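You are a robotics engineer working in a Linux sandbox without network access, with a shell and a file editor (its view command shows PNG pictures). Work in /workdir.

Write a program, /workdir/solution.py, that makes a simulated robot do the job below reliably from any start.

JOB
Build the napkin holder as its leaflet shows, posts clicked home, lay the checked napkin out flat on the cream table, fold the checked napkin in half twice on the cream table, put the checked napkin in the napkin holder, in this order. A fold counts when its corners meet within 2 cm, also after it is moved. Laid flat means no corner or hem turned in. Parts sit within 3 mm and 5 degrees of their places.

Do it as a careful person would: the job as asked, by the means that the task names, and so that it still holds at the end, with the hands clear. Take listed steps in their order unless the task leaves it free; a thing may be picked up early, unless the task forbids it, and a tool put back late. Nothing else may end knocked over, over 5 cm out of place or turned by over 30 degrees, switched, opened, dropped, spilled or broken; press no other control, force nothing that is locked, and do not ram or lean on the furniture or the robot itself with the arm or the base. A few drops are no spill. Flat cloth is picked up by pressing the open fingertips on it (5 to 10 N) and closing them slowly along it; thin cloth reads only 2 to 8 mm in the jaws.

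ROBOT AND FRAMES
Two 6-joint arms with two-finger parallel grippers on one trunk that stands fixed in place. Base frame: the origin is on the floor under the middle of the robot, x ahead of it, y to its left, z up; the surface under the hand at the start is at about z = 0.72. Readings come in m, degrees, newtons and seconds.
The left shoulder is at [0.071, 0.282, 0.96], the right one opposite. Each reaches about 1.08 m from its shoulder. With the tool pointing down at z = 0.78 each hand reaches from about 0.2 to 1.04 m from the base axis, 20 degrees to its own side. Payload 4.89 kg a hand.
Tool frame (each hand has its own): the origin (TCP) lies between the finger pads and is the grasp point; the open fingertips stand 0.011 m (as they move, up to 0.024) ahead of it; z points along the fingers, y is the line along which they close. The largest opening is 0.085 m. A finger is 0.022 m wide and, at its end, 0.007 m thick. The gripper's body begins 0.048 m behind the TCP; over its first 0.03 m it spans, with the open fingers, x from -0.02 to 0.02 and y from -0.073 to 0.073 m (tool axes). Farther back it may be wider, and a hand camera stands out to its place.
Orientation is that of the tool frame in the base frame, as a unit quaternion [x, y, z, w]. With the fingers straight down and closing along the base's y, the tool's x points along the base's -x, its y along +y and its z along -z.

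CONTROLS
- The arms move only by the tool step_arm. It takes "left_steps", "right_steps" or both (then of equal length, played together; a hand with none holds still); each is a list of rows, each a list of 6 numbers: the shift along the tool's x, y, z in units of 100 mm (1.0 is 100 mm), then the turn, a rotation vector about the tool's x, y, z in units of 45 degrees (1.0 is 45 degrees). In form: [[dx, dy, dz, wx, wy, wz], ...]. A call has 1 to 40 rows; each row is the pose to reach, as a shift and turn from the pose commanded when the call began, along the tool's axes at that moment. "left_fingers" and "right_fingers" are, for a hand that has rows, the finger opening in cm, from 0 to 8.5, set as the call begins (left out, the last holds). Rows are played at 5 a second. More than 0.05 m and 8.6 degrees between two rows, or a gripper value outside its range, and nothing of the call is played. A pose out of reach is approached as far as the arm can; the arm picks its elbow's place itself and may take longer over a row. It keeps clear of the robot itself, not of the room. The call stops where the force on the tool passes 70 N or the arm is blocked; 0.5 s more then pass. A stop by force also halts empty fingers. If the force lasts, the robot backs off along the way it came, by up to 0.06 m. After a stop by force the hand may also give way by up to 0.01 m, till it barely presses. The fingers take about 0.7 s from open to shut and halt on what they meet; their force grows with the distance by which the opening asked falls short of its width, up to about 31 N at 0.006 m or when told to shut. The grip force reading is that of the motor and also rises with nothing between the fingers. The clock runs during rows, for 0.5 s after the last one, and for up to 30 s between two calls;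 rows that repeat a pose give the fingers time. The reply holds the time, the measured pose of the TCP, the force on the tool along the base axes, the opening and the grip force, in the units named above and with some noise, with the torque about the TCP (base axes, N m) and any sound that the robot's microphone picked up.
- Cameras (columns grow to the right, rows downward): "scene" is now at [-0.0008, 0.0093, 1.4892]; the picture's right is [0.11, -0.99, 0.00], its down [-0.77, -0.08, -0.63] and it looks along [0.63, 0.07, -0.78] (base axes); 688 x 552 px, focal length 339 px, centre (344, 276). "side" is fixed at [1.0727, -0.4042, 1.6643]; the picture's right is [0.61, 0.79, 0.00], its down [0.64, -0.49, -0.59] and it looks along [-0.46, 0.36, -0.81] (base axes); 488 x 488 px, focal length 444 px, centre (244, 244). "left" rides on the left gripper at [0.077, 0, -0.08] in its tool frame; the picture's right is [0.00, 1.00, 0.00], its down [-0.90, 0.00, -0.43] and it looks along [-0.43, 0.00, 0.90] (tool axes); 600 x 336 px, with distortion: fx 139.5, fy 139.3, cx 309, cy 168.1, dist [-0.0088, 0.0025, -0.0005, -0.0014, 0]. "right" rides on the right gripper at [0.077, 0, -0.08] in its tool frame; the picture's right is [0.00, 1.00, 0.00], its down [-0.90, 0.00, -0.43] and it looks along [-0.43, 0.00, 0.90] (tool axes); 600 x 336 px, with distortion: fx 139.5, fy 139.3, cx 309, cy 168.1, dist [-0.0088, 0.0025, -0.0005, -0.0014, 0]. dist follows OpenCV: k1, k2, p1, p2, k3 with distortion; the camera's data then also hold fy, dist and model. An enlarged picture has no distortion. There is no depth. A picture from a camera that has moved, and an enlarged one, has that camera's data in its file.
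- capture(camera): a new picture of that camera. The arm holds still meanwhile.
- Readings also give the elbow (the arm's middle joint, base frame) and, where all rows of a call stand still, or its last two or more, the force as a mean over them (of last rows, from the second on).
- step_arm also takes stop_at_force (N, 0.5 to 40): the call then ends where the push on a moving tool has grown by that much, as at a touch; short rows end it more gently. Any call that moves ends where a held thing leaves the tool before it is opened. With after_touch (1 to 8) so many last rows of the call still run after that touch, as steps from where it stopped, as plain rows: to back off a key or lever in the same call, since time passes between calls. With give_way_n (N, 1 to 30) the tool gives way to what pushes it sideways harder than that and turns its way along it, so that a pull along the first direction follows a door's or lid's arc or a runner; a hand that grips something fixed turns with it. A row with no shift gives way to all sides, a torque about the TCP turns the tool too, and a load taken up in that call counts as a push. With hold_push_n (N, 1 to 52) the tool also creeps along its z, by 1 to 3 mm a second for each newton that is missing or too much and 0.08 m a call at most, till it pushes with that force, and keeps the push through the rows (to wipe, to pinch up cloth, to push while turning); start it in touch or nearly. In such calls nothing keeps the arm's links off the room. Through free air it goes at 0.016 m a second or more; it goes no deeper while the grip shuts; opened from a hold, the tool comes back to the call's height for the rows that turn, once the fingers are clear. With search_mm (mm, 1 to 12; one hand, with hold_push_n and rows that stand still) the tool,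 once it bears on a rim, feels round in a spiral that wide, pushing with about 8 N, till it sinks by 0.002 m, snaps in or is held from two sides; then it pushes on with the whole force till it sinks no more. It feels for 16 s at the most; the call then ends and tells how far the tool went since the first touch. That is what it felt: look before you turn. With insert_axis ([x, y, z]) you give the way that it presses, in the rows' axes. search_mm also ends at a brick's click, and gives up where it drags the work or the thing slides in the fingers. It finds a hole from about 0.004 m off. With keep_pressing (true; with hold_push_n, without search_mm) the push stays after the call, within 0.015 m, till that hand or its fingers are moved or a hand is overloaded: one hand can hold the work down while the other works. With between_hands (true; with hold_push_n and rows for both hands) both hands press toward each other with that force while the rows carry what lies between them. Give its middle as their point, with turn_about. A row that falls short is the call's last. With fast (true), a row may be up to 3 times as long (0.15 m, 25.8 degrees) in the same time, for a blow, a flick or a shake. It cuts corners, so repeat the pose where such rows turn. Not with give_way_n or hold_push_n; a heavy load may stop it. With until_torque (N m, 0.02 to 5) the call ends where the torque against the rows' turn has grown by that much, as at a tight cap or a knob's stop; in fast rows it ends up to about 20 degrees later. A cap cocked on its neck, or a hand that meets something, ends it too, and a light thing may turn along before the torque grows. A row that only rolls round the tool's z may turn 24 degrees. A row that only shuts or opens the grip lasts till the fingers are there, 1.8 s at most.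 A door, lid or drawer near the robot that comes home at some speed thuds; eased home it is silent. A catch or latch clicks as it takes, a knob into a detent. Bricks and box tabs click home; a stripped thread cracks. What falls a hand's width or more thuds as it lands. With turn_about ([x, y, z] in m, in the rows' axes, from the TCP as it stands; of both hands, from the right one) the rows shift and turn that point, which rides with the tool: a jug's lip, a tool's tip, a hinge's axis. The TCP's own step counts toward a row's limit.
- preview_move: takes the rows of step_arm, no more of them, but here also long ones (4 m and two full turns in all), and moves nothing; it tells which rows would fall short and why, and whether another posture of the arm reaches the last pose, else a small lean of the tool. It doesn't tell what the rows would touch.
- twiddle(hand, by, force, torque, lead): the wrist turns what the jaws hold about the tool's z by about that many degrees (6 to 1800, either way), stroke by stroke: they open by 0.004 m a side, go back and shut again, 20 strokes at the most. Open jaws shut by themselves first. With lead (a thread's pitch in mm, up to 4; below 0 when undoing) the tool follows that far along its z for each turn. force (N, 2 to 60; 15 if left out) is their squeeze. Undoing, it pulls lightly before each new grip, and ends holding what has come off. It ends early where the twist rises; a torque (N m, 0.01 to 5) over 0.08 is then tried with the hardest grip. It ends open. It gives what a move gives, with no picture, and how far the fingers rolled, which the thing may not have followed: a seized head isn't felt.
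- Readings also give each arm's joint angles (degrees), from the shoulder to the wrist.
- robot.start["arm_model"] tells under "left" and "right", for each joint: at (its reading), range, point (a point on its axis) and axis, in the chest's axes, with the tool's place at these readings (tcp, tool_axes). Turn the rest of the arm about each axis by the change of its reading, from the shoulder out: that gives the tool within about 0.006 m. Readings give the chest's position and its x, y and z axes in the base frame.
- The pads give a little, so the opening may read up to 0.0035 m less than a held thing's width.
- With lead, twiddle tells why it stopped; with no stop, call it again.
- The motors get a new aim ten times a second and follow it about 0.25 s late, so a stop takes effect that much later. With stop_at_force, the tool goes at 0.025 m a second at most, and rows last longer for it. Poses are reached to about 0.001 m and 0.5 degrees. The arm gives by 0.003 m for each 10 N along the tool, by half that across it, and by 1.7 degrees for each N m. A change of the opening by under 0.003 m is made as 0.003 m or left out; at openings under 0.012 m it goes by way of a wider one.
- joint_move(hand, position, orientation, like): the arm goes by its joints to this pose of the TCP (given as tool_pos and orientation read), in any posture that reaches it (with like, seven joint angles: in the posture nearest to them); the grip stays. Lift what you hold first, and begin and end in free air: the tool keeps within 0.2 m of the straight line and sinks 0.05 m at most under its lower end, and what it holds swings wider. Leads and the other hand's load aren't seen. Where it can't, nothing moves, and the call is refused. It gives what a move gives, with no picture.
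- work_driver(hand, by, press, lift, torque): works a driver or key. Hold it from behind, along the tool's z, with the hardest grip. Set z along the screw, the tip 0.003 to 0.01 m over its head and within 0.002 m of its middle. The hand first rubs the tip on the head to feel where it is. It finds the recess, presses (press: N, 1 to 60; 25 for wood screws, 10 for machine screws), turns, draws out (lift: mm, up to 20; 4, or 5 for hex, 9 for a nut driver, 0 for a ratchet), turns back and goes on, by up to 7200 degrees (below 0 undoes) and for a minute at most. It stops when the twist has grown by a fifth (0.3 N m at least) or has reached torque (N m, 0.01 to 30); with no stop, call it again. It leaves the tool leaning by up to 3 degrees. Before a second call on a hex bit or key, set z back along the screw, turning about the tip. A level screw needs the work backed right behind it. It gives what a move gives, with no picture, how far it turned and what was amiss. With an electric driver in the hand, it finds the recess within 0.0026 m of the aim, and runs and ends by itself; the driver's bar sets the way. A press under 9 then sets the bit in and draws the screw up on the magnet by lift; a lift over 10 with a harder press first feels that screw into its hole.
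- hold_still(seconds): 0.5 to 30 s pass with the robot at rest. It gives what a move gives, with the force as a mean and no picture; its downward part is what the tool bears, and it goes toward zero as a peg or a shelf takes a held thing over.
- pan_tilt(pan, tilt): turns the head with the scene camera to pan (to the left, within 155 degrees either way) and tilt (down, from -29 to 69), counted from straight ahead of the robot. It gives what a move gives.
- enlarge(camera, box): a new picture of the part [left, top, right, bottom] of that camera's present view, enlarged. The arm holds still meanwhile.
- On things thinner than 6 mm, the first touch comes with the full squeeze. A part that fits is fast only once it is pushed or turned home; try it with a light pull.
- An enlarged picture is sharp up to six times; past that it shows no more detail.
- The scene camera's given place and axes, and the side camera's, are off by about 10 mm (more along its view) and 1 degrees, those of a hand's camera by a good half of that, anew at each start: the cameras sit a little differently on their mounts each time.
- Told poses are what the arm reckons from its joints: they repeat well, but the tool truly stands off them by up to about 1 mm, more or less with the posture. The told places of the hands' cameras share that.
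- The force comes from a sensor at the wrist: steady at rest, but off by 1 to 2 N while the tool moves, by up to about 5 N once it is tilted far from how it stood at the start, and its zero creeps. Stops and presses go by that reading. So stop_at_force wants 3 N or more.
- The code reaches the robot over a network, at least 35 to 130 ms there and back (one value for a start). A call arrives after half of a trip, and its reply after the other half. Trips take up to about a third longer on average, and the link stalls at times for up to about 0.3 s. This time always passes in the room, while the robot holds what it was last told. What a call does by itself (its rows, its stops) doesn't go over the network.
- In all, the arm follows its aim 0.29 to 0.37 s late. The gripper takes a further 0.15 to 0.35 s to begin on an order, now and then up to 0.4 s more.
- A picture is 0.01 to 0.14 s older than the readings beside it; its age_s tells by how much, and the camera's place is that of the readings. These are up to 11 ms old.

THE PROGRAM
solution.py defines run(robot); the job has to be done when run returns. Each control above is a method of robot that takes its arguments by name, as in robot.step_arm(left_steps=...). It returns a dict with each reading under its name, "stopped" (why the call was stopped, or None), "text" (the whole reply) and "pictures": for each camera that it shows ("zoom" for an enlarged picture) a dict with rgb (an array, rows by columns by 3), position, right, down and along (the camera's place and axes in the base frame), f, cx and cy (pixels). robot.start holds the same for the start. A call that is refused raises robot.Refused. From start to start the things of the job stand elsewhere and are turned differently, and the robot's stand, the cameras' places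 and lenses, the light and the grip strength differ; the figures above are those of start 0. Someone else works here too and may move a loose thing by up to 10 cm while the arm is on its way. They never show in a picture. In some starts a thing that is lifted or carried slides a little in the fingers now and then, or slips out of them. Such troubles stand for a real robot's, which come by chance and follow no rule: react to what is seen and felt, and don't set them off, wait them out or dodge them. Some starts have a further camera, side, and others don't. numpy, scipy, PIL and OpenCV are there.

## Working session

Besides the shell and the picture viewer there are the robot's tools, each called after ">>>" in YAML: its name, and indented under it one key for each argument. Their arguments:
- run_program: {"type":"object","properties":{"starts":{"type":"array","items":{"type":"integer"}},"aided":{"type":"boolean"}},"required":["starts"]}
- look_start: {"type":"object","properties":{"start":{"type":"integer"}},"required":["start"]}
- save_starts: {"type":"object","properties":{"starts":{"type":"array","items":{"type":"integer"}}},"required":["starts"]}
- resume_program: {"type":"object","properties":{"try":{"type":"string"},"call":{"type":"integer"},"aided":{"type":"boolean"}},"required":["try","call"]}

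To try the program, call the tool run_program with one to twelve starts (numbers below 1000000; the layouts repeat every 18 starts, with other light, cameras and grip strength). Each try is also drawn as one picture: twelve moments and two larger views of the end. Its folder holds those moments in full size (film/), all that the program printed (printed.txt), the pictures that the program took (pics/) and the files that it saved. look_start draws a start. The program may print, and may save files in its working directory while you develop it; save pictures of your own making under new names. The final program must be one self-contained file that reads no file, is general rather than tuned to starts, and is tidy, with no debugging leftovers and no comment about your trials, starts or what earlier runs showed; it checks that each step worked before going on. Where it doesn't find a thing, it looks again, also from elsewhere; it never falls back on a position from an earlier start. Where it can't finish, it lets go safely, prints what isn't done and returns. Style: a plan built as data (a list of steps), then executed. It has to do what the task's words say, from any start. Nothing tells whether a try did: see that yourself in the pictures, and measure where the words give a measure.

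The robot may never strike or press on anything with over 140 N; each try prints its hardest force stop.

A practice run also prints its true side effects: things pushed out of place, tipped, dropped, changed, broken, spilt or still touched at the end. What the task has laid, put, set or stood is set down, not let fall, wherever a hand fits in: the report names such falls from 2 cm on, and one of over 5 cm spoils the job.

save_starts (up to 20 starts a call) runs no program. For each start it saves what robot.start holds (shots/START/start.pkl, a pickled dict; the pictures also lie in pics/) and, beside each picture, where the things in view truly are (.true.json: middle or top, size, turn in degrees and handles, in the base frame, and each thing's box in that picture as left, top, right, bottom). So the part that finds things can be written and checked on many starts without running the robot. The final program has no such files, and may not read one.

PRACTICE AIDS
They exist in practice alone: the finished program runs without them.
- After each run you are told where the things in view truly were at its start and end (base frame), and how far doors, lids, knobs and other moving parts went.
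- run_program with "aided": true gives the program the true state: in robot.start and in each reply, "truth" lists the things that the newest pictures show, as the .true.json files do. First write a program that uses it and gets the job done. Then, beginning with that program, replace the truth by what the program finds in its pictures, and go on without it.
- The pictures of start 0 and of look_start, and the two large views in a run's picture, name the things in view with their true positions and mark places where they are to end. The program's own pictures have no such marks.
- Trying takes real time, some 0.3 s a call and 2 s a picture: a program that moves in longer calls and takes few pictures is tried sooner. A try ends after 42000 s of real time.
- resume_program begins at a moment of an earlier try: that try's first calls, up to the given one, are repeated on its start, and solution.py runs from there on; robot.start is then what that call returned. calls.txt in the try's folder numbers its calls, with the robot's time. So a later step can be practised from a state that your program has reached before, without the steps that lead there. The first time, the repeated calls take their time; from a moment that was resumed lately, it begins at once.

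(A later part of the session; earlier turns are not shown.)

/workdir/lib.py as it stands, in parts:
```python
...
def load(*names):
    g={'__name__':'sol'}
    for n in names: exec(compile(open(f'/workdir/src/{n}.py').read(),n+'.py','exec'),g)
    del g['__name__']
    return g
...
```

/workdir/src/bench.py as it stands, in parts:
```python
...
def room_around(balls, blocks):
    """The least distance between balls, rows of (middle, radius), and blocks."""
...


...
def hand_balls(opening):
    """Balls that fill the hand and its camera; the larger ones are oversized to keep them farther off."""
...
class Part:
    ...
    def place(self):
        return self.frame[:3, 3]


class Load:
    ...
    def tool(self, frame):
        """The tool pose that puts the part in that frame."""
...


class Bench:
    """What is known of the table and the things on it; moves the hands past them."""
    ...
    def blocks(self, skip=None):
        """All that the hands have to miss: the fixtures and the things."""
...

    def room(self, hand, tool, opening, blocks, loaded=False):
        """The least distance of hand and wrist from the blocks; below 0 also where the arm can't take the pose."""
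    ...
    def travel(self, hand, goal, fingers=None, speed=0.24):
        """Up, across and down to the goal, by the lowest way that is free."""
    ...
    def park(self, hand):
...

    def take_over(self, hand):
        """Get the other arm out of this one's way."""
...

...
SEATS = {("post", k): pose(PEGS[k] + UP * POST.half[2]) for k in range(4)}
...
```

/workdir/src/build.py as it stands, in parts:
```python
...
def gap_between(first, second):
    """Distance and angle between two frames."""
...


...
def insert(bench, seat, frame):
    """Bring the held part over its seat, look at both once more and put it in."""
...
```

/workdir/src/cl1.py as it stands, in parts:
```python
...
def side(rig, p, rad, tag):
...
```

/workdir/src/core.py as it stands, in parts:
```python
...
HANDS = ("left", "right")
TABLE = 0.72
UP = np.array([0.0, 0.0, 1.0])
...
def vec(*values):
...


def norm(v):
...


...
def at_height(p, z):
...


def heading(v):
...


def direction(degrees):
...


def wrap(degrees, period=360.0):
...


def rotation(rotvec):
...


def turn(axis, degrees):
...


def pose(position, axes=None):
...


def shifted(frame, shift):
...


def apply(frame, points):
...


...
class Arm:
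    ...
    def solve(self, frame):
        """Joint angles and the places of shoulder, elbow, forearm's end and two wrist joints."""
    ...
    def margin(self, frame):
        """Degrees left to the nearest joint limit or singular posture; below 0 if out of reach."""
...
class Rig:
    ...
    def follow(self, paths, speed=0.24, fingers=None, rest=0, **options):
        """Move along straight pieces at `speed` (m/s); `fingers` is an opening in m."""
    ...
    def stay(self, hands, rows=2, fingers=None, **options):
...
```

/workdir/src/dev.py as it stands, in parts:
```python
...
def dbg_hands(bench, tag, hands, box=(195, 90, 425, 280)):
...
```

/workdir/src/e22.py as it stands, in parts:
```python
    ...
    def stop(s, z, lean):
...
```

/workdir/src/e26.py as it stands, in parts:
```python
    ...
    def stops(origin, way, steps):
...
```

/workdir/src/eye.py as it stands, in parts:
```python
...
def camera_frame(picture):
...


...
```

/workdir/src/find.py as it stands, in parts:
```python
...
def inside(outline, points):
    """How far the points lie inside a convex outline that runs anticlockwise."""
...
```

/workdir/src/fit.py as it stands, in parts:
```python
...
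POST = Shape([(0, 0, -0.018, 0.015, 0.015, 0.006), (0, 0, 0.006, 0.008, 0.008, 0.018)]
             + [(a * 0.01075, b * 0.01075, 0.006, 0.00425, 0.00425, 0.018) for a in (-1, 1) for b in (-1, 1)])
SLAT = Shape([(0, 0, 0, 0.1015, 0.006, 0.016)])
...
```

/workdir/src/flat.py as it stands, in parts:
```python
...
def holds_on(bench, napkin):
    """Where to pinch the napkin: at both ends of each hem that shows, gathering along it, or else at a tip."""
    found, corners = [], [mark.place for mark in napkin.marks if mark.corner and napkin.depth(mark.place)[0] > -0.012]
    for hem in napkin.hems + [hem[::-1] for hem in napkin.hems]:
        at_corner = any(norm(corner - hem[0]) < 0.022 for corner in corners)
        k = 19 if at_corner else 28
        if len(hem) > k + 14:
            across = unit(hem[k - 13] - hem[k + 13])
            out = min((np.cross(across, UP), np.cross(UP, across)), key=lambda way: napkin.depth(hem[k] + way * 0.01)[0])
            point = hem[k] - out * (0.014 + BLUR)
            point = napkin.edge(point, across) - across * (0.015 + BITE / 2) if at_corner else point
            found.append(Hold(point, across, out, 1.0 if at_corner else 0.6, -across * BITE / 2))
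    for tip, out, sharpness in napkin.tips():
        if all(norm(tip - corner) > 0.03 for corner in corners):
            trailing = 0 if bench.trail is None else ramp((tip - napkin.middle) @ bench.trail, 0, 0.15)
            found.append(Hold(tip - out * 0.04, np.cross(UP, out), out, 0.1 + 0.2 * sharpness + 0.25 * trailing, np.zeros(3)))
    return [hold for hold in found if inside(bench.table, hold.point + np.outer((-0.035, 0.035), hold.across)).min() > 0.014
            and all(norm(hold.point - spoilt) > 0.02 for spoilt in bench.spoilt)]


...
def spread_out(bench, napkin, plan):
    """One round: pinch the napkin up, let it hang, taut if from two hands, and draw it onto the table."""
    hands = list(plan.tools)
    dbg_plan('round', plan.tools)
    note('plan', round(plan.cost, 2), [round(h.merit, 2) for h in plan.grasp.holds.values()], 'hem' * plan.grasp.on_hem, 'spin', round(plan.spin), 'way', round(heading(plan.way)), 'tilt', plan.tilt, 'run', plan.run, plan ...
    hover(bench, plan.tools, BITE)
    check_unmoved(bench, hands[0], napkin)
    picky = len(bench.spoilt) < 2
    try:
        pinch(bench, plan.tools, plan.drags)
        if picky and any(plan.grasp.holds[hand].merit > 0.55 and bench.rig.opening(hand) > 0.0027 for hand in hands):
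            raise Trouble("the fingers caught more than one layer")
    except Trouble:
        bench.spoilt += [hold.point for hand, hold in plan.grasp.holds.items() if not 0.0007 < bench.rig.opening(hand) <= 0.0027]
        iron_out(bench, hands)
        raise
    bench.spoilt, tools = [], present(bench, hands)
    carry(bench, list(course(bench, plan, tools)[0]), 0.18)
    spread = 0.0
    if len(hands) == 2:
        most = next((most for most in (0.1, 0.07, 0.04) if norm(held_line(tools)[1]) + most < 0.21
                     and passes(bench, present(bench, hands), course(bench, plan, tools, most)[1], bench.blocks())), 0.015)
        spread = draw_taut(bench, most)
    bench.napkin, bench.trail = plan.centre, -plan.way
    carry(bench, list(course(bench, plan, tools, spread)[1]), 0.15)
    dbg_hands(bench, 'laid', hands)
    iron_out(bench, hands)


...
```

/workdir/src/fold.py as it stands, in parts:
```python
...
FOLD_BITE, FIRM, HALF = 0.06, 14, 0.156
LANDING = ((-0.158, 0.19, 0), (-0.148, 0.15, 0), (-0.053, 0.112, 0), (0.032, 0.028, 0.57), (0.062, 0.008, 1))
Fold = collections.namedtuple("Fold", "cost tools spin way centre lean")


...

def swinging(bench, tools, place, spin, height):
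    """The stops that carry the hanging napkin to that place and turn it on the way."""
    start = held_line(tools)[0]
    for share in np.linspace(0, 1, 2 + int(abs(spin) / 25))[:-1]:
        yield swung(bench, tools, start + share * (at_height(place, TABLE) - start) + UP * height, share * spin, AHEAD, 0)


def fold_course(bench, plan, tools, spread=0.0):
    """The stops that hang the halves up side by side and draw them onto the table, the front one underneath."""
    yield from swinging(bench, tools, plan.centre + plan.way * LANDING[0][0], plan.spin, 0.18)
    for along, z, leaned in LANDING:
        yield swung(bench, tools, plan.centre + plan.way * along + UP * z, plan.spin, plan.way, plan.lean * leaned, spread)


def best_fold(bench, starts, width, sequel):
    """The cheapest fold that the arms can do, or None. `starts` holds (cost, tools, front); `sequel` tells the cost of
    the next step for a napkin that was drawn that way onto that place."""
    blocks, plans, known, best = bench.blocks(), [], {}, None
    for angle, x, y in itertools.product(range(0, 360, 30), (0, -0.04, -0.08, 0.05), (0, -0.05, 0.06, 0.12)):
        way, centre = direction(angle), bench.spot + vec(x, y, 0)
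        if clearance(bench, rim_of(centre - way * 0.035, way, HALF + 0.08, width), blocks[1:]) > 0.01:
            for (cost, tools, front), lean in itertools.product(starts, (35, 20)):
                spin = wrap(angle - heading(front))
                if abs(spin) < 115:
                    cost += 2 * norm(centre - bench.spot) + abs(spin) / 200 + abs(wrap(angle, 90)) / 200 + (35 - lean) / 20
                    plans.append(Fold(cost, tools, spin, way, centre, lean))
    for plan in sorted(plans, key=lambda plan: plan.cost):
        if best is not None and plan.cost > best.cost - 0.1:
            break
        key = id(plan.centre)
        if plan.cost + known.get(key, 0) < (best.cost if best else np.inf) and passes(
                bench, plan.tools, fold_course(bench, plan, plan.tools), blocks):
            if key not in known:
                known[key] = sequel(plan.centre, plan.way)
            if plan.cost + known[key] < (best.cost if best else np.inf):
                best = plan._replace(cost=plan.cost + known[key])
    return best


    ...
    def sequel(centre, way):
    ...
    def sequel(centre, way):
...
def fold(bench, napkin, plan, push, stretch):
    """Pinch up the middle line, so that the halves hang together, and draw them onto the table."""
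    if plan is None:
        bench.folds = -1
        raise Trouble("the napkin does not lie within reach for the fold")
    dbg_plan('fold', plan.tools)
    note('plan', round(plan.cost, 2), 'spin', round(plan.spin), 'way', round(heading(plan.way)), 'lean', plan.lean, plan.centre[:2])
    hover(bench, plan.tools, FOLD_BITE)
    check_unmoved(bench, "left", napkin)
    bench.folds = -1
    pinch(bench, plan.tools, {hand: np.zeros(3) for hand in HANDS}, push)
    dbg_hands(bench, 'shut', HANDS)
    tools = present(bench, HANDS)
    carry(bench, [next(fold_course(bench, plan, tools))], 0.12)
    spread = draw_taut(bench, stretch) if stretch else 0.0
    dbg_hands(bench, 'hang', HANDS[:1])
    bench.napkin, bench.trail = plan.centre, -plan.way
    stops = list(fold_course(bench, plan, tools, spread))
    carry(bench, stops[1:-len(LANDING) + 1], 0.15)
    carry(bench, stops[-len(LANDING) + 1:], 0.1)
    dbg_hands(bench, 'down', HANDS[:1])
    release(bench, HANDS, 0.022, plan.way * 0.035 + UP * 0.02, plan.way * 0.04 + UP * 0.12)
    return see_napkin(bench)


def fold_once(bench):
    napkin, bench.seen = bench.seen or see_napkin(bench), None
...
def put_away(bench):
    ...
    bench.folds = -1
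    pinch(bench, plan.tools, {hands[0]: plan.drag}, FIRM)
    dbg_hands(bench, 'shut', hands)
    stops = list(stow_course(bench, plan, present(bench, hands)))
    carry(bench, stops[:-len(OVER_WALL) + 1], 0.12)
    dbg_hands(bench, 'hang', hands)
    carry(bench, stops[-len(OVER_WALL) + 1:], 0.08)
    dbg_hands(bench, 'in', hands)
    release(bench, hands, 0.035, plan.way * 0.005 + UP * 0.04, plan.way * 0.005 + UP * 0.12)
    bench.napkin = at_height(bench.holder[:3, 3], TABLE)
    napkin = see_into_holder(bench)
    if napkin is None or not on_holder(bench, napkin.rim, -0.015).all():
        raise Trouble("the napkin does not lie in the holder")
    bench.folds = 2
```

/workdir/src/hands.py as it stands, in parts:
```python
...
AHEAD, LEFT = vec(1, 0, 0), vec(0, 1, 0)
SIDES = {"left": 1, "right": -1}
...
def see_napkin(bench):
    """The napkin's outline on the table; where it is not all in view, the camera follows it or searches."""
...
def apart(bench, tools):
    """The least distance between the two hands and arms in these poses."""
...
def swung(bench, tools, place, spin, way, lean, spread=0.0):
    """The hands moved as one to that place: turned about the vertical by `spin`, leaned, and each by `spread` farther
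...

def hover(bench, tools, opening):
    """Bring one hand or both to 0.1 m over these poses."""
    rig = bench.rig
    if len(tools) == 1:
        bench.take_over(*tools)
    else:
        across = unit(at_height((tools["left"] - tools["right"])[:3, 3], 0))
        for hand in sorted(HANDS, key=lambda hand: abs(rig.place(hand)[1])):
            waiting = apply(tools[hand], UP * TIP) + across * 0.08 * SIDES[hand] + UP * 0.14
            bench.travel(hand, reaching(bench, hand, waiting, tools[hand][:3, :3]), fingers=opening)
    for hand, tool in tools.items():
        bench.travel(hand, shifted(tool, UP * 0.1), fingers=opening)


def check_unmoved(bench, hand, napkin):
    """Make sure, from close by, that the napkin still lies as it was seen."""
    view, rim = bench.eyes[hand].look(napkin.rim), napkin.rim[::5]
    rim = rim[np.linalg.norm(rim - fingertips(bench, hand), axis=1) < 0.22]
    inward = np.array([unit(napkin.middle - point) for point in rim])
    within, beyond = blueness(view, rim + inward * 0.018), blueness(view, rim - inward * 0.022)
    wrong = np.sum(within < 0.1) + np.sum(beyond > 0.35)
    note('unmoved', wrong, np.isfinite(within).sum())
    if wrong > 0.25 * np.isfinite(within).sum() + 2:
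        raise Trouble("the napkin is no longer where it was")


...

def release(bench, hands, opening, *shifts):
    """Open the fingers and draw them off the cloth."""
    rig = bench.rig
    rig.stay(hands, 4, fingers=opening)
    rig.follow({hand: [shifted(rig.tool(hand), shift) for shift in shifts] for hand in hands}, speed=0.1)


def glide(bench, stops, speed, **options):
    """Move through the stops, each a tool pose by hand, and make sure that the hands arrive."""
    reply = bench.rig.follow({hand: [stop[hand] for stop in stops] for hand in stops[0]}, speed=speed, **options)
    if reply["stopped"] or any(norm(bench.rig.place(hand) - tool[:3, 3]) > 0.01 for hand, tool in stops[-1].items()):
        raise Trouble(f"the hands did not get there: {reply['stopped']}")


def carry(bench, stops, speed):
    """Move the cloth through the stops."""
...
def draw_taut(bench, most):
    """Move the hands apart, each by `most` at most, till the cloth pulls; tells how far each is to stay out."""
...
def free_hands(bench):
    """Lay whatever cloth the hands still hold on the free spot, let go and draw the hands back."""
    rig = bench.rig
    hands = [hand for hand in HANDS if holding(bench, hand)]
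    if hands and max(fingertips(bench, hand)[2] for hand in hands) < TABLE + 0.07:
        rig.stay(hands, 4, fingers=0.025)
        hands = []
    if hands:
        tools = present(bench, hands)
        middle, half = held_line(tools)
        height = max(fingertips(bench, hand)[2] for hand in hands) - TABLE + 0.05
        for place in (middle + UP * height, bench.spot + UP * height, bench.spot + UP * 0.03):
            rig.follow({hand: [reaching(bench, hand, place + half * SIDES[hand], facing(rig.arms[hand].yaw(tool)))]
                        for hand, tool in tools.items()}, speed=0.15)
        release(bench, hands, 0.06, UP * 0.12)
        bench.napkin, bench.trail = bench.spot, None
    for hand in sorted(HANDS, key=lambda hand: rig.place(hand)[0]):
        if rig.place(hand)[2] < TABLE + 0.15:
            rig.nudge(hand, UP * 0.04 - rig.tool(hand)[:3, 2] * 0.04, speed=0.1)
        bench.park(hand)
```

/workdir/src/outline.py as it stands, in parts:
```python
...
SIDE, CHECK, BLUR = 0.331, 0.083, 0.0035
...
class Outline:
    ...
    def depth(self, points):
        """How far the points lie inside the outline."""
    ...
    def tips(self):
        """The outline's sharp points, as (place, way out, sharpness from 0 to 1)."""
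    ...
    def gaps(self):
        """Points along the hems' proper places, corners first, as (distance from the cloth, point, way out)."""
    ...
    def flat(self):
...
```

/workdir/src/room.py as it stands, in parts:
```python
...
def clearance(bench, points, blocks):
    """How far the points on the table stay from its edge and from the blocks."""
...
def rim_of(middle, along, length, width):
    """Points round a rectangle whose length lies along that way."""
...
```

```bash
cd /workdir && python3 - <<'EOF'
p='/workdir/src/flat.py'; s=open(p).read()
old=s[s.index("    found, corners = [], [mark.place"):s.index("        if len(hem) > k + 14:")]
new='''    found, tips = [], napkin.tips()
    corners = [mark.place for mark in napkin.marks if mark.corner and napkin.depth(mark.place)[0] > -0.012]
    corners += [tip for tip, _, sharpness in tips for mark in napkin.marks if sharpness > 0.85 and not mark.corner
                and abs(norm(tip - mark.place) - CHECK + 0.002) < 0.008 and abs((tip - mark.place) @ mark.out) < 0.018]
    for hem in napkin.hems + [hem[::-1] for hem in napkin.hems]:
        at_corner = any(norm(corner - hem[0]) < 0.022 for corner in corners)
        k = 19 if at_corner else 24
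'''
s=s.replace(old,new).replace("for tip, out, sharpness in napkin.tips():\n        if all(norm(tip - corner)","for tip, out, sharpness in tips:\n        if all(norm(tip - corner)")
open(p,'w').write(s)
EOF
cat > mock.py <<'EOF'
"""offline kinematic mock of the cloth stage, for all layouts"""
import sys,os,pickle,time,traceback
sys.path.insert(0,'/workdir'); import lib
os.chdir('/workdir/tmp/mock')
g=lib.load('core','eye','fit','find','outline','bench','build','hands','room','flat','fold','dev','main'); globals().update(g); g['DETAIL']=False
BASES={0:(.67,.046),1:(.79,.045),2:(.84,.045),3:(.69,.045),4:(.59,-.355),5:(.74,-.005),6:(.64,-.105),7:(.44,-.105),8:(.69,-.055),9:(.49,.145),10:(.84,-.305),11:(.84,-.205),13:(.89,.045),14:(.59,-.455),15:(.84,-.055),16:(.54,-.005)}
class Robot:
    class Refused(Exception): pass
    def __init__(s,n):
        s.start=pickle.load(open(f'/workdir/shots/{n}/start.pkl','rb')); s.base=vec(*BASES[n],TABLE); s.holder=s.base.copy()
        s.T={h:pose(s.start[h+'_tool_pos'],Rotation.from_quat(s.start[h+'_orientation']).as_matrix()) for h in HANDS}; s.o={h:.085 for h in HANDS}; s.t=0
        s.mount={h:np.linalg.inv(s.T[h])@camera_frame(s.start['pictures'][h]) for h in HANDS}
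        s.cloth=(s.base+(0,.4,0),20,.17,.13,0); s.bad=[]; s.minapart=1
    def reply(s,**k):
        r=dict(t=s.t,text='',stopped=None,**k)
        for h in HANDS: r.update({h+'_tool_pos':s.T[h][:3,3].copy(),h+'_orientation':Rotation.from_matrix(s.T[h][:3,:3]).as_quat(),h+'_opening':s.o[h],h+'_ft_force':[0,0,0],h+'_gripper_force':0})
        return r
    def step_arm(s,**k):
        T0={h:s.T[h].copy() for h in HANDS}; n=max(len(k.get(h+'_steps',[])) for h in HANDS)
        for i in range(n):
            for h in HANDS:
                if h+'_steps' not in k: continue
                r=np.array(k[h+'_steps'][i]); T=T0[h]@pose(r[:3]/10,rotation(r[3:]*np.pi/4)); d,a=gap_between(s.T[h],T)
                if d>.05 or a>8.6: s.bad.append(('row',h,round(d,3),round(a,1)))
                s.T[h]=T; m=s.bench.rig.arms[h].margin(T)
                if m<2: s.bad.append((s.stage,h,T[:3,3].round(2).tolist(),round(m)))
                else:
                    b=hand_balls(round(s.o[h],3)).copy(); b[:,:3]=apply(T,b[:,:3]); rr=room_around(b,s.bench.blocks()[1:])
                    if rr<0.001: s.bad.append((s.stage,h,'room',T[:3,3].round(2).tolist(),round(rr,3)))
            if all(s.bench.rig.arms[h].solve(s.T[h]) is not None for h in HANDS):
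                a=apart(s.bench,s.T)
                if a<0.0: s.bad.append((s.stage,'apart',round(a,3)))
            if k.get('stop_at_force')==3 and 'left_steps' in k and norm((s.T['left']-s.T['right'])[:3,3])>.235: break
        for h in HANDS:
            if h+'_fingers' in k: s.o[h]=max(k[h+'_fingers']/100,.002)
        s.t+=n/5+.6
        return s.reply()
    def enlarge(s,camera,box):
        C=s.T[camera]@s.mount[camera]; l,t,r,b=box; z=min(600/(r-l),332/(b-t)); f=139.5*z; cx=300-((l+r)/2-309)*z; cy=166-((t+b)/2-168)*z
        u,v=np.meshgrid(np.arange(600)+.5,np.arange(332)+.5); d=np.dstack([(u-cx)/f,(v-cy)/f,np.ones_like(u)])@C[:3,:3].T
        P=C[:3,3]+d*((TABLE-C[2,3])/np.minimum(d[...,2],-1e-3))[...,None]; Q=P-s.base
        im=np.zeros((332,600,3))+(90,60,30); im[(Q[...,0]>-.245)&(Q[...,0]<.435)&(Q[...,1]<.66)]=(220,200,170)
        im[(Q[...,0]>.15)&(Q[...,1]<.05)&(Q[...,1]>-.4)]=(200,200,205); im[(abs(Q[...,1]+.77)<.13)&(abs(Q[...,0])<.1)]=(200,60,50)
        im[np.abs(P-s.bench.holder[:3,3])[...,:2].max(-1)<.127]=(80,75,72)
        c,yaw,a,b,cut=s.cloth; L=(P-c)@turn(UP,yaw); m=(abs(L[...,0])<a/2+.003)&(abs(L[...,1])<b/2+.003)&(L[...,0]+L[...,1]<(a+b)/2+.01-cut)
        im[m]=(70,110,170); im[m&((abs(wrap(L[...,0],.083))<.003)|(abs(wrap(L[...,1],.083))<.003))&(np.abs(L[...,:2]).max(-1)<.162)&(np.abs(L[...,:2]).min(-1)<.12)]=(205,200,215)
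        return s.reply(pictures={'zoom':dict(rgb=im.astype(np.uint8),position=C[:3,3],right=C[:3,0],down=C[:3,1],along=C[:3,2],f=f,cx=cx,cy=cy)})
def test(n):
    r=Robot(n); b=r.bench=Bench(r); B=r.base; open('log.txt','w'); said=[]
    g['note']=lambda *a: said.append(' '.join(map(str,a))) if a[0] in('plan','TROUBLE','fold','stow') else None
    g['dbg']=g['dbg_cloth']=lambda *a:None
    b.holder=pose(B+UP*.012-AHEAD*(.09 if B[0]>.78 else 0)); b.fitted={s:(POST if s[0]=='post' else SLAT) for s in SEATS}; b.back=B[0]+.147
    b.table=np.array([B+vec(x,y,0) for x,y in((-.245,-1.2),(.32,-1.2),(.32,.66),(-.245,.66))]); b.napkin=r.cloth[0]
    for e in b.eyes.values(): e.white=np.log(vec(232,212,182))-np.log(vec(232,212,182)).mean()
    g['check_holder']=lambda *a:None
    def pull(bench,seat,shift): bench.holder=shifted(bench.holder,shift)
    g['pull_holder']=pull
    def wrapf(name,before,after):
        o=ORIG.setdefault(name,g[name])
        def w(*a):
            r.stage=name; before(*a); x=o(*a); after(*a); r.stage='after '+name; return x
        g[name]=w
    nop=lambda *a:None; r.k=0; r.next=None
    def sp(bench,nap,plan):
        r.k+=1; r.cloth=(plan.centre,heading(plan.way)+35,.22,.2,0) if r.k==1 else (plan.centre,heading(plan.way)+2,.328,.328,.09*(r.k==2))
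    def fo(bench,nap,plan,*a): r.next=plan and (plan.centre,heading(plan.way),.156,.331 if bench.folds==0 else .156,0)
    def st(*a): r.next=(at_height(b.holder[:3,3],TABLE),0,.16,.16,0)
    def rel(*a):
        if r.next: r.cloth,r.next=r.next,None
    wrapf('spread_out',nop,sp); wrapf('fold',fo,nop); wrapf('put_away',st,nop); wrapf('release',nop,rel)
    r.stage='start'; t=time.time()
    try:
        for h in HANDS: b.park(h)
        for step in PLAN[9:]: step.action(b)
        res='ok'
    except Trouble as e: res=f'{step.name}: {e}'
    seen={}
    for x in r.bad: seen.setdefault(x[:3] if x[2]=='room' else x[:2],x)
    print(n,BASES[n],res,'spot',None if b.spot is None else b.spot[:2].round(2),'holder',b.holder[:2,3].round(2),'t',round(r.t),'cpu',round(time.time()-t),len(r.bad),list(seen.values())[:5],''.join('\n      '+x for x in said[-int(os.environ.get('N',6)):]),flush=True)
ORIG={}
for n in map(int,sys.argv[1:]) if sys.argv[1:] else BASES: test(n)
EOF
nproc; N=12 timeout 500 python3 mock.py 10 2>&1 | tail -30
```

```text
2
Traceback (most recent call last):
  File "/workdir/mock.py", line 81, in <module>
    for n in map(int,sys.argv[1:]) if sys.argv[1:] else BASES: test(n)
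                                                               ~~~~^^^
  File "/workdir/mock.py", line 74, in test
    for step in PLAN[9:]: step.action(b)
                          ~~~~~~~~~~~^^^
  File "flat.py", line 211, in lay_flat
  File "/workdir/mock.py", line 61, in w
    r.stage=name; before(*a); x=o(*a); after(*a); r.stage='after '+name; return x
                                ~^^^^
  File "flat.py", line 138, in spread_out
TypeError: can't multiply sequence by non-int of type 'numpy.bool'
```

```bash
cd /workdir && sed -i "s/'hem' \* plan.grasp.on_hem/'hem' * int(plan.grasp.on_hem)/" src/flat.py && N=12 timeout 500 python3 mock.py 10 2>&1 | tail -30
```

```text
10 (0.84, -0.305) put the napkin in the holder: the napkin does not lie in the holder spot [0.78 0.01] holder [ 0.72 -0.42] t 281 cpu 19 0 [] 
      plan -0.99 [0.6]  spin 69 way -90 tilt 70 run 0.24 [0.78 0.01]
      plan -0.65 [np.float64(0.55)]  spin 11 way 90 tilt 45 run 0.24 [0.78 0.08]
      plan -2.89 [1.0, 1.0] hem spin -2 way 0 tilt 70 run 0.24 [0.78 0.01]
      fold [('l', [0.775, 0.146], -88, 0), ('r', [0.785, -0.125], -88, 0)]
      plan 1.3 spin 28 way -150 lean 35 [ 0.78 -0.04]
      fold [('l', [0.838, -0.007], -150, 0), ('r', [0.729, -0.07], 30, 15)]
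      plan 1.13 spin 0 way 120 lean 35 [0.74 0.01]
      stow [('r', [0.706, 0.069], 30, 3)]
      plan 0.11 spin -30 way 90
```

```bash
cd /workdir && sed -i "s/for step in PLAN\[9:\]: step.action(b)/for step in PLAN[9:]: g[step.action.__name__](b)/" mock.py && mkdir -p tmp/mock && (N=7 timeout 560 python3 mock.py 0 1 2 3 4 5 6 7 > tmp/m1.txt 2>&1 & N=7 timeout 560 python3 mock.py 8 9 10 11 13 14 15 16 > tmp/m2.txt 2>&1; wait); cat tmp/m1.txt tmp/m2.txt | cut -c1-250
```

```text
0 (0.67, 0.046) ok spot [0.62 0.05] holder [ 0.64 -0.38] t 268 cpu 13 8 [('release', 'right', [0.76, 0.15, 0.77], -2)] 
      plan -2.81 [1.0, 1.0] hem spin -2 way 0 tilt 70 run 0.17 [0.625 0.046]
      fold [('l', [0.49, 0.041], 2, 0), ('r', [0.761, 0.051], 2, 0)]
      plan 0.47 spin -2 way 90 lean 35 [0.625 0.046]
      fold [('l', [0.625, 0.11], -90, 0), ('r', [0.625, -0.012], 90, 8)]
      plan 0.59 spin 0 way 0 lean 35 [0.625 0.046]
      stow [('r', [0.693, 0.046], 90, 3)]
      plan 0.13 spin 0 way 0
1 (0.79, 0.045) ok spot [0.73 0.03] holder [ 0.67 -0.4 ] t 271 cpu 14 2 [('release', 'right', [0.84, -0.04, 0.86], 1)] 
      plan -2.92 [1.0, 1.0] hem spin -2 way 0 tilt 70 run 0.24 [0.73 0.03]
      fold [('l', [0.866, 0.035], 2, 0), ('r', [0.595, 0.025], 2, 0)]
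      plan 0.47 spin -2 way 90 lean 35 [0.73 0.03]
      fold [('l', [0.73, 0.096], -90, 0), ('r', [0.73, -0.027], 90, 8)]
      plan 0.59 spin 0 way 0 lean 35 [0.73 0.03]
      stow [('r', [0.8, 0.03], 90, 3)]
      plan 0.13 spin 0 way 0
2 (0.84, 0.045) ok spot [0.78 0.03] holder [ 0.72 -0.4 ] t 281 cpu 15 7 [('release', 'right', [0.64, 0.18, 0.76], -8)] 
      plan -2.26 [1.0, 1.0] hem spin -2 way 0 tilt 0 run 0.24 [0.78 0.03]
      fold [('l', [0.921, 0.035], 2, 15), ('r', [0.653, 0.026], 2, 8)]
      plan 1.17 spin -2 way 90 lean 35 [0.78 0.09]
      fold [('l', [0.78, 0.155], -90, 0), ('r', [0.78, 0.032], 90, 8)]
      plan 0.59 spin 0 way 180 lean 35 [0.78 0.03]
      stow [('r', [0.71, 0.03], -90, 3)]
      plan 0.13 spin 0 way 180
3 (0.69, 0.045) ok spot [0.64 0.05] holder [ 0.66 -0.38] t 270 cpu 12 15 [('release', 'right', [0.78, 0.13, 0.76], -3), ('release', 'left', [0.76, 0.11, 0.85], -5)] 
      plan -2.96 [1.0, 1.0] hem spin -2 way 0 tilt 70 run 0.24 [0.645 0.045]
      fold [('l', [0.51, 0.04], 2, 0), ('r', [0.781, 0.05], 2, 0)]
      plan 0.47 spin -2 way 90 lean 35 [0.645 0.045]
      fold [('l', [0.645, 0.111], -90, 0), ('r', [0.645, -0.013], 90, 8)]
      plan 0.59 spin 0 way 0 lean 35 [0.645 0.045]
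      stow [('r', [0.713, 0.045], 90, 3)]
      plan 0.13 spin 0 way 0
4 (0.59, -0.355) ok spot [0.64 0.05] holder [ 0.58 -0.38] t 262 cpu 15 1 [('release', 'left', [0.77, -0.06, 0.87], 1)] 
      plan -2.91 [1.0, 1.0] hem spin -2 way 0 tilt 70 run 0.24 [0.675 0.05 ]
      fold [('l', [0.811, 0.055], 2, 0), ('r', [0.54, 0.045], 2, 0)]
      plan 0.47 spin -2 way -90 lean 35 [0.635 0.05 ]
      fold [('l', [0.635, 0.116], -90, 0), ('r', [0.635, -0.007], 90, 8)]
      plan 0.59 spin 0 way 180 lean 35 [0.635 0.05 ]
      stow [('r', [0.565, 0.05], -90, 3)]
      plan 0.13 spin 0 way 180
5 (0.74, -0.005) ok spot [0.7  0.03] holder [ 0.71 -0.4 ] t 269 cpu 13 9 [('release', 'right', [0.8, -0.04, 0.79], 0), ('release', 'left', [0.8, 0.09, 0.81], -2)] 
      plan -2.96 [1.0, 1.0] hem spin -2 way 0 tilt 70 run 0.24 [0.695 0.025]
      fold [('l', [0.831, 0.03], 2, 0), ('r', [0.56, 0.02], 2, 0)]
      plan 0.47 spin -2 way 90 lean 35 [0.695 0.025]
      fold [('l', [0.696, 0.092], -90, 0), ('r', [0.696, -0.033], 90, 8)]
      plan 0.59 spin 0 way 0 lean 35 [0.695 0.025]
      stow [('r', [0.763, 0.025], 90, 3)]
      plan 0.13 spin 0 way 0
6 (0.64, -0.105) ok spot [0.6 0. ] holder [ 0.61 -0.43] t 257 cpu 12 2 [('release', 'right', [0.73, 0.11, 0.85], -2)] 
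      plan -2.81 [1.0, 1.0] hem spin -2 way 0 tilt 70 run 0.17 [0.595 0.   ]
      fold [('l', [0.46, -0.005], 2, 0), ('r', [0.731, 0.005], 2, 0)]
      plan 0.47 spin -2 way 90 lean 35 [0.595 0.   ]
      fold [('l', [0.596, 0.066], -90, 0), ('r', [0.596, -0.057], 90, 8)]
      plan 0.59 spin 0 way 0 lean 35 [0.595 0.   ]
      stow [('r', [0.665, -0.0], 90, 3)]
      plan 0.13 spin 0 way 0
7 (0.44, -0.105) fold the napkin in half: no free way for the left hand spot [0.57 0.19] holder [ 0.41 -0.24] t 153 cpu 11 8 [('spread_out', 'right', 'room', [0.73, -0.0, 0.97], -0.01), ('spread_out', 'left', [0.39, 0.29, 1.13], -90), ('after spread_
      plan -1.03 [0.6]  spin 70 way -90 tilt 70 run 0.24 [0.575 0.195]
      plan -0.7 [np.float64(0.55)]  spin 10 way 90 tilt 70 run 0.17 [0.575 0.195]
      plan -2.47 [1.0, 1.0] hem spin -2 way 0 tilt 45 run 0.17 [0.575 0.195]
      fold [('l', [0.719, 0.2], 2, 8), ('r', [0.44, 0.19], 2, 0)]
      plan 0.67 spin -2 way 90 lean 35 [0.575 0.195]
8 (0.69, -0.055) ok spot [0.64 0.05] holder [ 0.66 -0.38] t 269 cpu 12 15 [('release', 'right', [0.78, 0.14, 0.76], -90), ('release', 'left', [0.76, 0.11, 0.85], -2)] 
      plan -2.96 [1.0, 1.0] hem spin -2 way 0 tilt 70 run 0.24 [0.645 0.05 ]
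      fold [('l', [0.51, 0.045], 2, 0), ('r', [0.781, 0.055], 2, 0)]
      plan 0.47 spin -2 way 90 lean 35 [0.645 0.05 ]
      fold [('l', [0.645, 0.116], -90, 0), ('r', [0.645, -0.006], 90, 8)]
      plan 0.59 spin 0 way 0 lean 35 [0.645 0.05 ]
      stow [('r', [0.713, 0.05], 90, 3)]
      plan 0.13 spin 0 way 0
9 (0.49, 0.145) ok spot [0.46 0.06] holder [ 0.46 -0.31] t 264 cpu 11 3 [('release', 'right', [0.6, 0.17, 0.83], 1)] 
      plan -2.51 [1.0, 1.0] hem spin -2 way 0 tilt 0 run 0.24 [0.46  0.055]
      fold [('l', [0.326, 0.05], 3, 0), ('r', [0.597, 0.06], 3, 0)]
      plan 0.47 spin -2 way 90 lean 35 [0.46  0.055]
      fold [('l', [0.46, 0.122], -90, 0), ('r', [0.46, -0.003], 90, 8)]
      plan 0.59 spin 0 way 0 lean 35 [0.46  0.055]
      stow [('r', [0.528, 0.055], -90, 3)]
      plan 0.13 spin 0 way 0
10 (0.84, -0.305) ok spot [0.78 0.01] holder [ 0.72 -0.42] t 284 cpu 18 0 [] 
      plan -2.89 [1.0, 1.0] hem spin -2 way 0 tilt 70 run 0.24 [0.78 0.01]
      fold [('l', [0.775, 0.146], -88, 0), ('r', [0.785, -0.125], -88, 0)]
      plan 1.3 spin 28 way -150 lean 35 [ 0.78 -0.04]
      fold [('l', [0.838, -0.007], -150, 0), ('r', [0.729, -0.07], 30, 15)]
      plan 1.13 spin 0 way 120 lean 35 [0.74 0.01]
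      stow [('r', [0.706, 0.069], 30, 3)]
      plan 0.11 spin -30 way 90
11 (0.84, -0.205) ok spot [0.78 0.02] holder [ 0.72 -0.41] t 278 cpu 20 6 [('release', 'right', [0.64, 0.19, 0.77], -90)] 
      plan -2.88 [1.0, 1.0] hem spin -2 way 0 tilt 70 run 0.24 [0.78 0.02]
      fold [('l', [0.921, 0.025], 2, 15), ('r', [0.653, 0.016], 2, 8)]
      plan 1.17 spin -2 way 90 lean 35 [0.78 0.08]
      fold [('l', [0.781, 0.146], -90, 0), ('r', [0.781, 0.022], 90, 8)]
      plan 0.59 spin 0 way 180 lean 35 [0.78 0.02]
      stow [('r', [0.71, 0.02], -90, 3)]
      plan 0.13 spin 0 way 180
13 (0.89, 0.045) lay the napkin out flat: the napkin does not come flat spot [0.83 0.03] holder [ 0.77 -0.4 ] t 734 cpu 71 0 [] 
      plan -3.66 [1.0, 1.0] hem spin -2 way 0 tilt 0 run 0.24 [0.83 0.03]
      plan -2.75 [1.0, 1.0] hem spin -2 way 0 tilt 70 run 0.24 [0.83 0.03]
      plan -2.75 [1.0, 1.0] hem spin -2 way 0 tilt 70 run 0.24 [0.83 0.03]
      plan -3.66 [1.0, 1.0] hem spin -2 way 0 tilt 0 run 0.24 [0.83 0.03]
      plan -2.75 [1.0, 1.0] hem spin -2 way 0 tilt 70 run 0.24 [0.83 0.03]
      plan -2.75 [1.0, 1.0] hem spin -2 way 0 tilt 70 run 0.24 [0.83 0.03]
      plan -3.66 [1.0, 1.0] hem spin -2 way 0 tilt 0 run 0.24 [0.83 0.03]
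14 (0.59, -0.455) ok spot [ 0.64 -0.05] holder [ 0.58 -0.48] t 265 cpu 15 1 [('after spread_out', 'left', 'room', [0.69, 0.29, 0.93], -0.004)] 
      plan -2.91 [1.0, 1.0] hem spin -2 way 0 tilt 70 run 0.24 [ 0.675 -0.05 ]
      fold [('l', [0.54, -0.055], 2, 0), ('r', [0.811, -0.045], 2, 0)]
      plan 0.47 spin -2 way -90 lean 35 [ 0.635 -0.05 ]
      fold [('l', [0.636, 0.016], -90, 0), ('r', [0.636, -0.106], 90, 8)]
      plan 0.59 spin 0 way 180 lean 35 [ 0.635 -0.05 ]
      stow [('r', [0.565, -0.05], -90, 3)]
      plan 0.13 spin 0 way 180
15 (0.84, -0.055) ok spot [0.78 0.02] holder [ 0.72 -0.41] t 279 cpu 15 6 [('release', 'right', [0.64, 0.19, 0.77], -90)] 
      plan -2.89 [1.0, 1.0] hem spin -2 way 0 tilt 70 run 0.24 [0.78 0.02]
      fold [('l', [0.921, 0.025], 2, 15), ('r', [0.653, 0.016], 2, 8)]
      plan 1.17 spin -2 way 90 lean 35 [0.78 0.08]
      fold [('l', [0.78, 0.146], -90, 0), ('r', [0.78, 0.023], 90, 8)]
      plan 0.59 spin 0 way 180 lean 35 [0.78 0.02]
      stow [('r', [0.71, 0.02], -90, 3)]
      plan 0.13 spin 0 way 180
16 (0.54, -0.005) ok spot [0.51 0.01] holder [ 0.51 -0.42] t 241 cpu 12 1 [('release', 'right', [0.65, 0.13, 0.87], -3)] 
      plan -2.65 [1.0, 1.0] hem spin -2 way 0 tilt 45 run 0.17 [0.51 0.01]
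      fold [('l', [0.376, 0.005], 3, 0), ('r', [0.647, 0.015], 3, 0)]
      plan 0.47 spin -2 way 90 lean 35 [0.51 0.01]
      fold [('l', [0.511, 0.077], -90, 0), ('r', [0.511, -0.048], 90, 8)]
      plan 0.59 spin 0 way 0 lean 35 [0.51 0.01]
      stow [('r', [0.578, 0.01], -90, 3)]
      plan 0.13 spin 0 way 0
```

```bash
cd /workdir && python3 - <<'EOF'
p='/workdir/src/fold.py'; s=open(p).read()
s=s.replace("""LANDING = ((-0.158, 0.19, 0), (-0.148, 0.15, 0), (-0.053, 0.112, 0), (0.032, 0.028, 0.57), (0.062, 0.008, 1))
""","""LANDING = ((-0.158, 0.19, 0), (-0.148, 0.15, 0), (-0.053, 0.112, 0), (0.032, 0.028, 0.57), (0.062, 0.008, 1))
LEAVING = ((0.092, 0.028, 0.85), (0.095, 0.12, 0.3))
""")
old=s[s.index("def fold_course"):s.index("def best_fold")]
new='''def fold_course(bench, plan, tools, spread=0.0):
    """The stops that hang the halves up, those that draw them onto the table, the front one underneath, and those
    that take the open fingers off them."""
    def along(path):
        return (swung(bench, tools, plan.centre + plan.way * s + UP * z, plan.spin, plan.way, plan.lean * leaned, spread)
                for s, z, leaned in path)

    return swinging(bench, tools, plan.centre + plan.way * LANDING[0][0], plan.spin, 0.18), along(LANDING), along(LEAVING)


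'''
s=s.replace(old,new)
s=s.replace("bench, plan.tools, fold_course(bench, plan, plan.tools), blocks):","bench, plan.tools, itertools.chain(*fold_course(bench, plan, plan.tools)[::-1]), blocks):")
old=s[s.index("    carry(bench, [next(fold_course"):s.index("    return see_napkin(bench)\n\n\ndef fold_once")]
new='''    carry(bench, [next(fold_course(bench, plan, tools)[0])], 0.12)
    lifting, landing, leaving = map(list, fold_course(bench, plan, tools, draw_taut(bench, stretch) if stretch else 0.0))
    dbg_hands(bench, 'hang', HANDS[:1])
    bench.napkin, bench.trail = plan.centre, -plan.way
    carry(bench, lifting[1:] + landing, 0.1)
    dbg_hands(bench, 'down', HANDS[:1])
    release(bench, 0.022, leaving)
'''
s=s.replace(old,new)
s=s.replace("""def swinging(bench, tools, place, spin, height):""","""def swinging(bench, tools, place, spin, height, spread=0.0):""").replace("share * spin, AHEAD, 0)","share * spin, AHEAD, 0, spread)").replace("plan.spin, 0.18), along(LANDING)","plan.spin, 0.18, spread), along(LANDING)")
s=s.replace("itertools.chain(*fold_course(bench, plan, plan.tools)[::-1])","itertools.chain(*fold_course(bench, plan, plan.tools))")
s=s.replace("""    release(bench, hands, 0.035, plan.way * 0.005 + UP * 0.04, plan.way * 0.005 + UP * 0.12)
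""","""    release(bench, 0.035, [{hands[0]: shifted(bench.rig.tool(hands[0]), plan.way * 0.005 + UP * z)} for z in (0.04, 0.12)])
""")
open(p,'w').write(s)
p='/workdir/src/hands.py'; s=open(p).read()
old=s[s.index("def release("):s.index("def glide(")]
new='''def release(bench, opening, stops):
    """Open the fingers and draw them off the cloth through the stops."""
    bench.rig.stay(list(stops[0]), 4, fingers=opening)
    bench.rig.follow({hand: [stop[hand] for stop in stops] for hand in stops[0]}, speed=0.1)


'''
s=s.replace(old,new).replace("release(bench, hands, 0.06, UP * 0.12)","release(bench, 0.06, [{hand: shifted(rig.tool(hand), UP * 0.12) for hand in hands}])")
open(p,'w').write(s)
EOF
cat > tmp/dbg13.py <<'EOF'
import sys; sys.argv=['x','99']; sys.path.insert(0,'/workdir')
src=open('/workdir/mock.py').read().rsplit('for n in map',1)[0]
exec(src)
o=g['first_fold']
def ff(b,n):
    p=o(b,n); print('first_fold',n.flat,p and p.cost); return p
g['first_fold']=ff
o2=g['see_napkin']
def sn(b):
    n=o2(b); print('see',round(n.share,3),n.flat,round(max(x[0] for x in n.gaps()),4),inside(b.table,n.rim).min()); return n
g['see_napkin']=sn
o3=g['survey']
def sv(b):
    r=o3(b); print('run',r,b.back,b.back_end); return r
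g['survey']=sv
test(7); test(13)
EOF
timeout 200 python3 tmp/dbg13.py 2>&1 | cut -c1-420 | head -40
```

```text
run 0.45 0.5900000000000001 -0.035000000000000045
see 0.22 False 0.1276 0.14144966004445758
see 0.427 False 0.0848 0.03786992962017177
see 0.983 False 0.0582 0.013000000000000123
see 0.98 False 0.0596 0.01216912029828321
see 1.016 True 0.0007 0.013000000000000123
first_fold True 0.6715040000000001
first_fold True 0.6715040000000001
7 (0.44, -0.105) fold the napkin in half: no free way for the left hand spot [0.57 0.19] holder [ 0.41 -0.24] t 153 cpu 11 8 [('spread_out', 'right', 'room', [0.73, -0.0, 0.97], -0.01), ('spread_out', 'left', [0.39, 0.29, 1.13], -90), ('after spread_out', 'right', 'room', [0.69, 0.01, 0.93], -0.001)] 
      plan -1.03 [0.6]  spin 70 way -90 tilt 70 run 0.24 [0.575 0.195]
      plan -0.7 [np.float64(0.55)]  spin 10 way 90 tilt 70 run 0.17 [0.575 0.195]
      plan -2.47 [1.0, 1.0] hem spin -2 way 0 tilt 45 run 0.17 [0.575 0.195]
      fold [('l', [0.719, 0.2], 2, 8), ('r', [0.44, 0.19], 2, 0)]
      plan 0.67 spin -2 way 90 lean 35 [0.575 0.195]
run 0.45 1.04 0.11500000000000009
see 0.221 False 0.1276 0.1415368547120771
see 0.427 False 0.0832 0.03784495051629322
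see 0.982 False 0.059 0.01300001621348057
see 0.982 False 0.0594 0.013841999628321888
see 1.016 True 0.002 0.013000070599490487
first_fold True None
see 1.016 True 0.002 0.013000070599490487
first_fold True None
see 1.016 True 0.002 0.013000070599490487
first_fold True None
see 1.016 True 0.002 0.013000070599490487
first_fold True None
see 1.016 True 0.002 0.013000070599490487
first_fold True None
see 1.016 True 0.002 0.013000070599490487
first_fold True None
see 1.016 True 0.002 0.013000070599490487
first_fold True None
see 1.016 True 0.002 0.013000070599490487
first_fold True None
see 1.016 True 0.002 0.013000070599490487
first_fold True None
see 1.016 True 0.002 0.013000070599490487
first_fold True None
see 1.016 True 0.002 0.013000070599490487
```

```bash
cd /workdir && python3 - <<'EOF'
p='/workdir/src/hands.py'; s=open(p).read()
old=s[s.index("def hover("):s.index("def check_unmoved(")]
new='''def hover(bench, tools, opening):
    """Bring one hand or both to 0.1 m over these poses; two hands come in together, each from its own side."""
    rig, blocks = bench.rig, bench.blocks()
    above = {hand: shifted(tool, UP * 0.1) for hand, tool in tools.items()}
    if len(tools) == 1:
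        bench.take_over(*tools)
        return bench.travel(*next(iter(above.items())), fingers=opening)
    for hand in sorted(HANDS, key=lambda hand: abs(rig.place(hand)[1])):
        aside = (shifted(above[hand], (LEFT * SIDES[hand] + UP / 3) * y) for y in (0.12, 0.08, 0.04))
        bench.travel(hand, next((tool for tool in aside if bench.room(hand, tool, opening, blocks) > 0.005), above[hand]), fingers=opening)
    glide(bench, [above], 0.15)


'''
s=s.replace(old,new)
open(p,'w').write(s)
EOF
cat > tmp/dbg13.py <<'EOF'
import sys; sys.argv=['x','99']; sys.path.insert(0,'/workdir')
src=open('/workdir/mock.py').read().rsplit('for n in map',1)[0]
exec(src)
o=g['best_fold']
def bf(b,starts,width,sequel):
    print('starts',[(round(c,2),[round(b.rig.arms[h].yaw(T)) for h,T in t.items()],round(heading(f))) for c,t,f in starts])
    def sq(c,w):
        r=sequel(c,w); print('  sequel',c[:2],round(heading(w)),r); return r
    p=o(b,starts,width,sq); 
    if p is None:
        for ang in (0,90,180,270):
            print(ang,[round(clearance(b,rim_of(b.spot+vec(x,0,0)-direction(ang)*.035,direction(ang),HALF+.08,width),b.blocks()[1:]),3) for x in (0,-.04,-.08)])
        c,t,f=[s for s in starts if abs(wrap(heading(s[2])-180))<10][0]
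        plan=Fold(0,t,wrap(180-heading(f)),direction(180),b.spot+vec(-.08,0,0),35)
        for st in itertools.chain(*fold_course(b,plan,t)):
            print([(T[:3,3].round(2).tolist(),round(b.rig.arms[h].margin(T)),round(b.room(h,T,.02,b.blocks()[1:]),3)) for h,T in st.items()])
        sys.exit()
    return p
g['best_fold']=bf
test(13)
EOF
timeout 200 python3 tmp/dbg13.py 2>&1 | cut -c1-420 | head -60
```

```text
starts [(np.float64(0.12), [-88, -88], 2), (np.float64(0.12), [-88, -88], -178), (np.float64(0.13), [-88, 92], 2), (np.float64(0.13), [-88, 92], -178), (np.float64(0.13), [92, -88], 2), (np.float64(0.13), [92, -88], -178), (np.float64(0.14), [92, 92], 2), (np.float64(0.14), [92, 92], -178)]
  sequel [0.83 0.03] 180 inf
  sequel [0.79 0.03] 180 inf
  sequel [ 0.83 -0.02] 180 inf
  sequel [ 0.79 -0.02] 180 inf
  sequel [0.79 0.09] 180 inf
  sequel [0.75 0.03] 180 inf
  sequel [ 0.75 -0.02] 180 inf
  sequel [0.75 0.09] 180 inf
  sequel [0.75 0.15] 180 inf
  sequel [0.83 0.03] 0 inf
  sequel [ 0.83 -0.02] 0 inf
0 [np.float64(0.032), np.float64(-0.008), np.float64(-0.048)]
90 [np.float64(0.02), np.float64(-0.02), np.float64(-0.06)]
180 [0.054, np.float64(0.062), np.float64(0.022)]
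270 [np.float64(0.02), np.float64(-0.02), np.float64(-0.06)]
[([0.83, 0.17, 0.92], 45, 0.26), ([0.83, -0.11, 0.92], 35, 0.201)]
[([0.9, 0.17, 0.94], 35, 0.203), ([0.9, -0.11, 0.94], 27, 0.198)]
[([0.9, 0.17, 0.89], 22, 0.183), ([0.9, -0.11, 0.89], 10, 0.177)]
[([0.8, 0.17, 0.86], 55, 0.245), ([0.8, -0.11, 0.86], 50, 0.174)]
[([0.71, 0.17, 0.77], 62, 0.287), ([0.71, -0.11, 0.77], 64, 0.125)]
[([0.67, 0.17, 0.75], 50, 0.216), ([0.67, -0.11, 0.75], 55, 0.109)]
[([0.65, 0.17, 0.77], 47, 0.219), ([0.65, -0.11, 0.77], 52, 0.145)]
[([0.65, 0.17, 0.86], 60, 0.361), ([0.65, -0.11, 0.86], 65, 0.169)]
```

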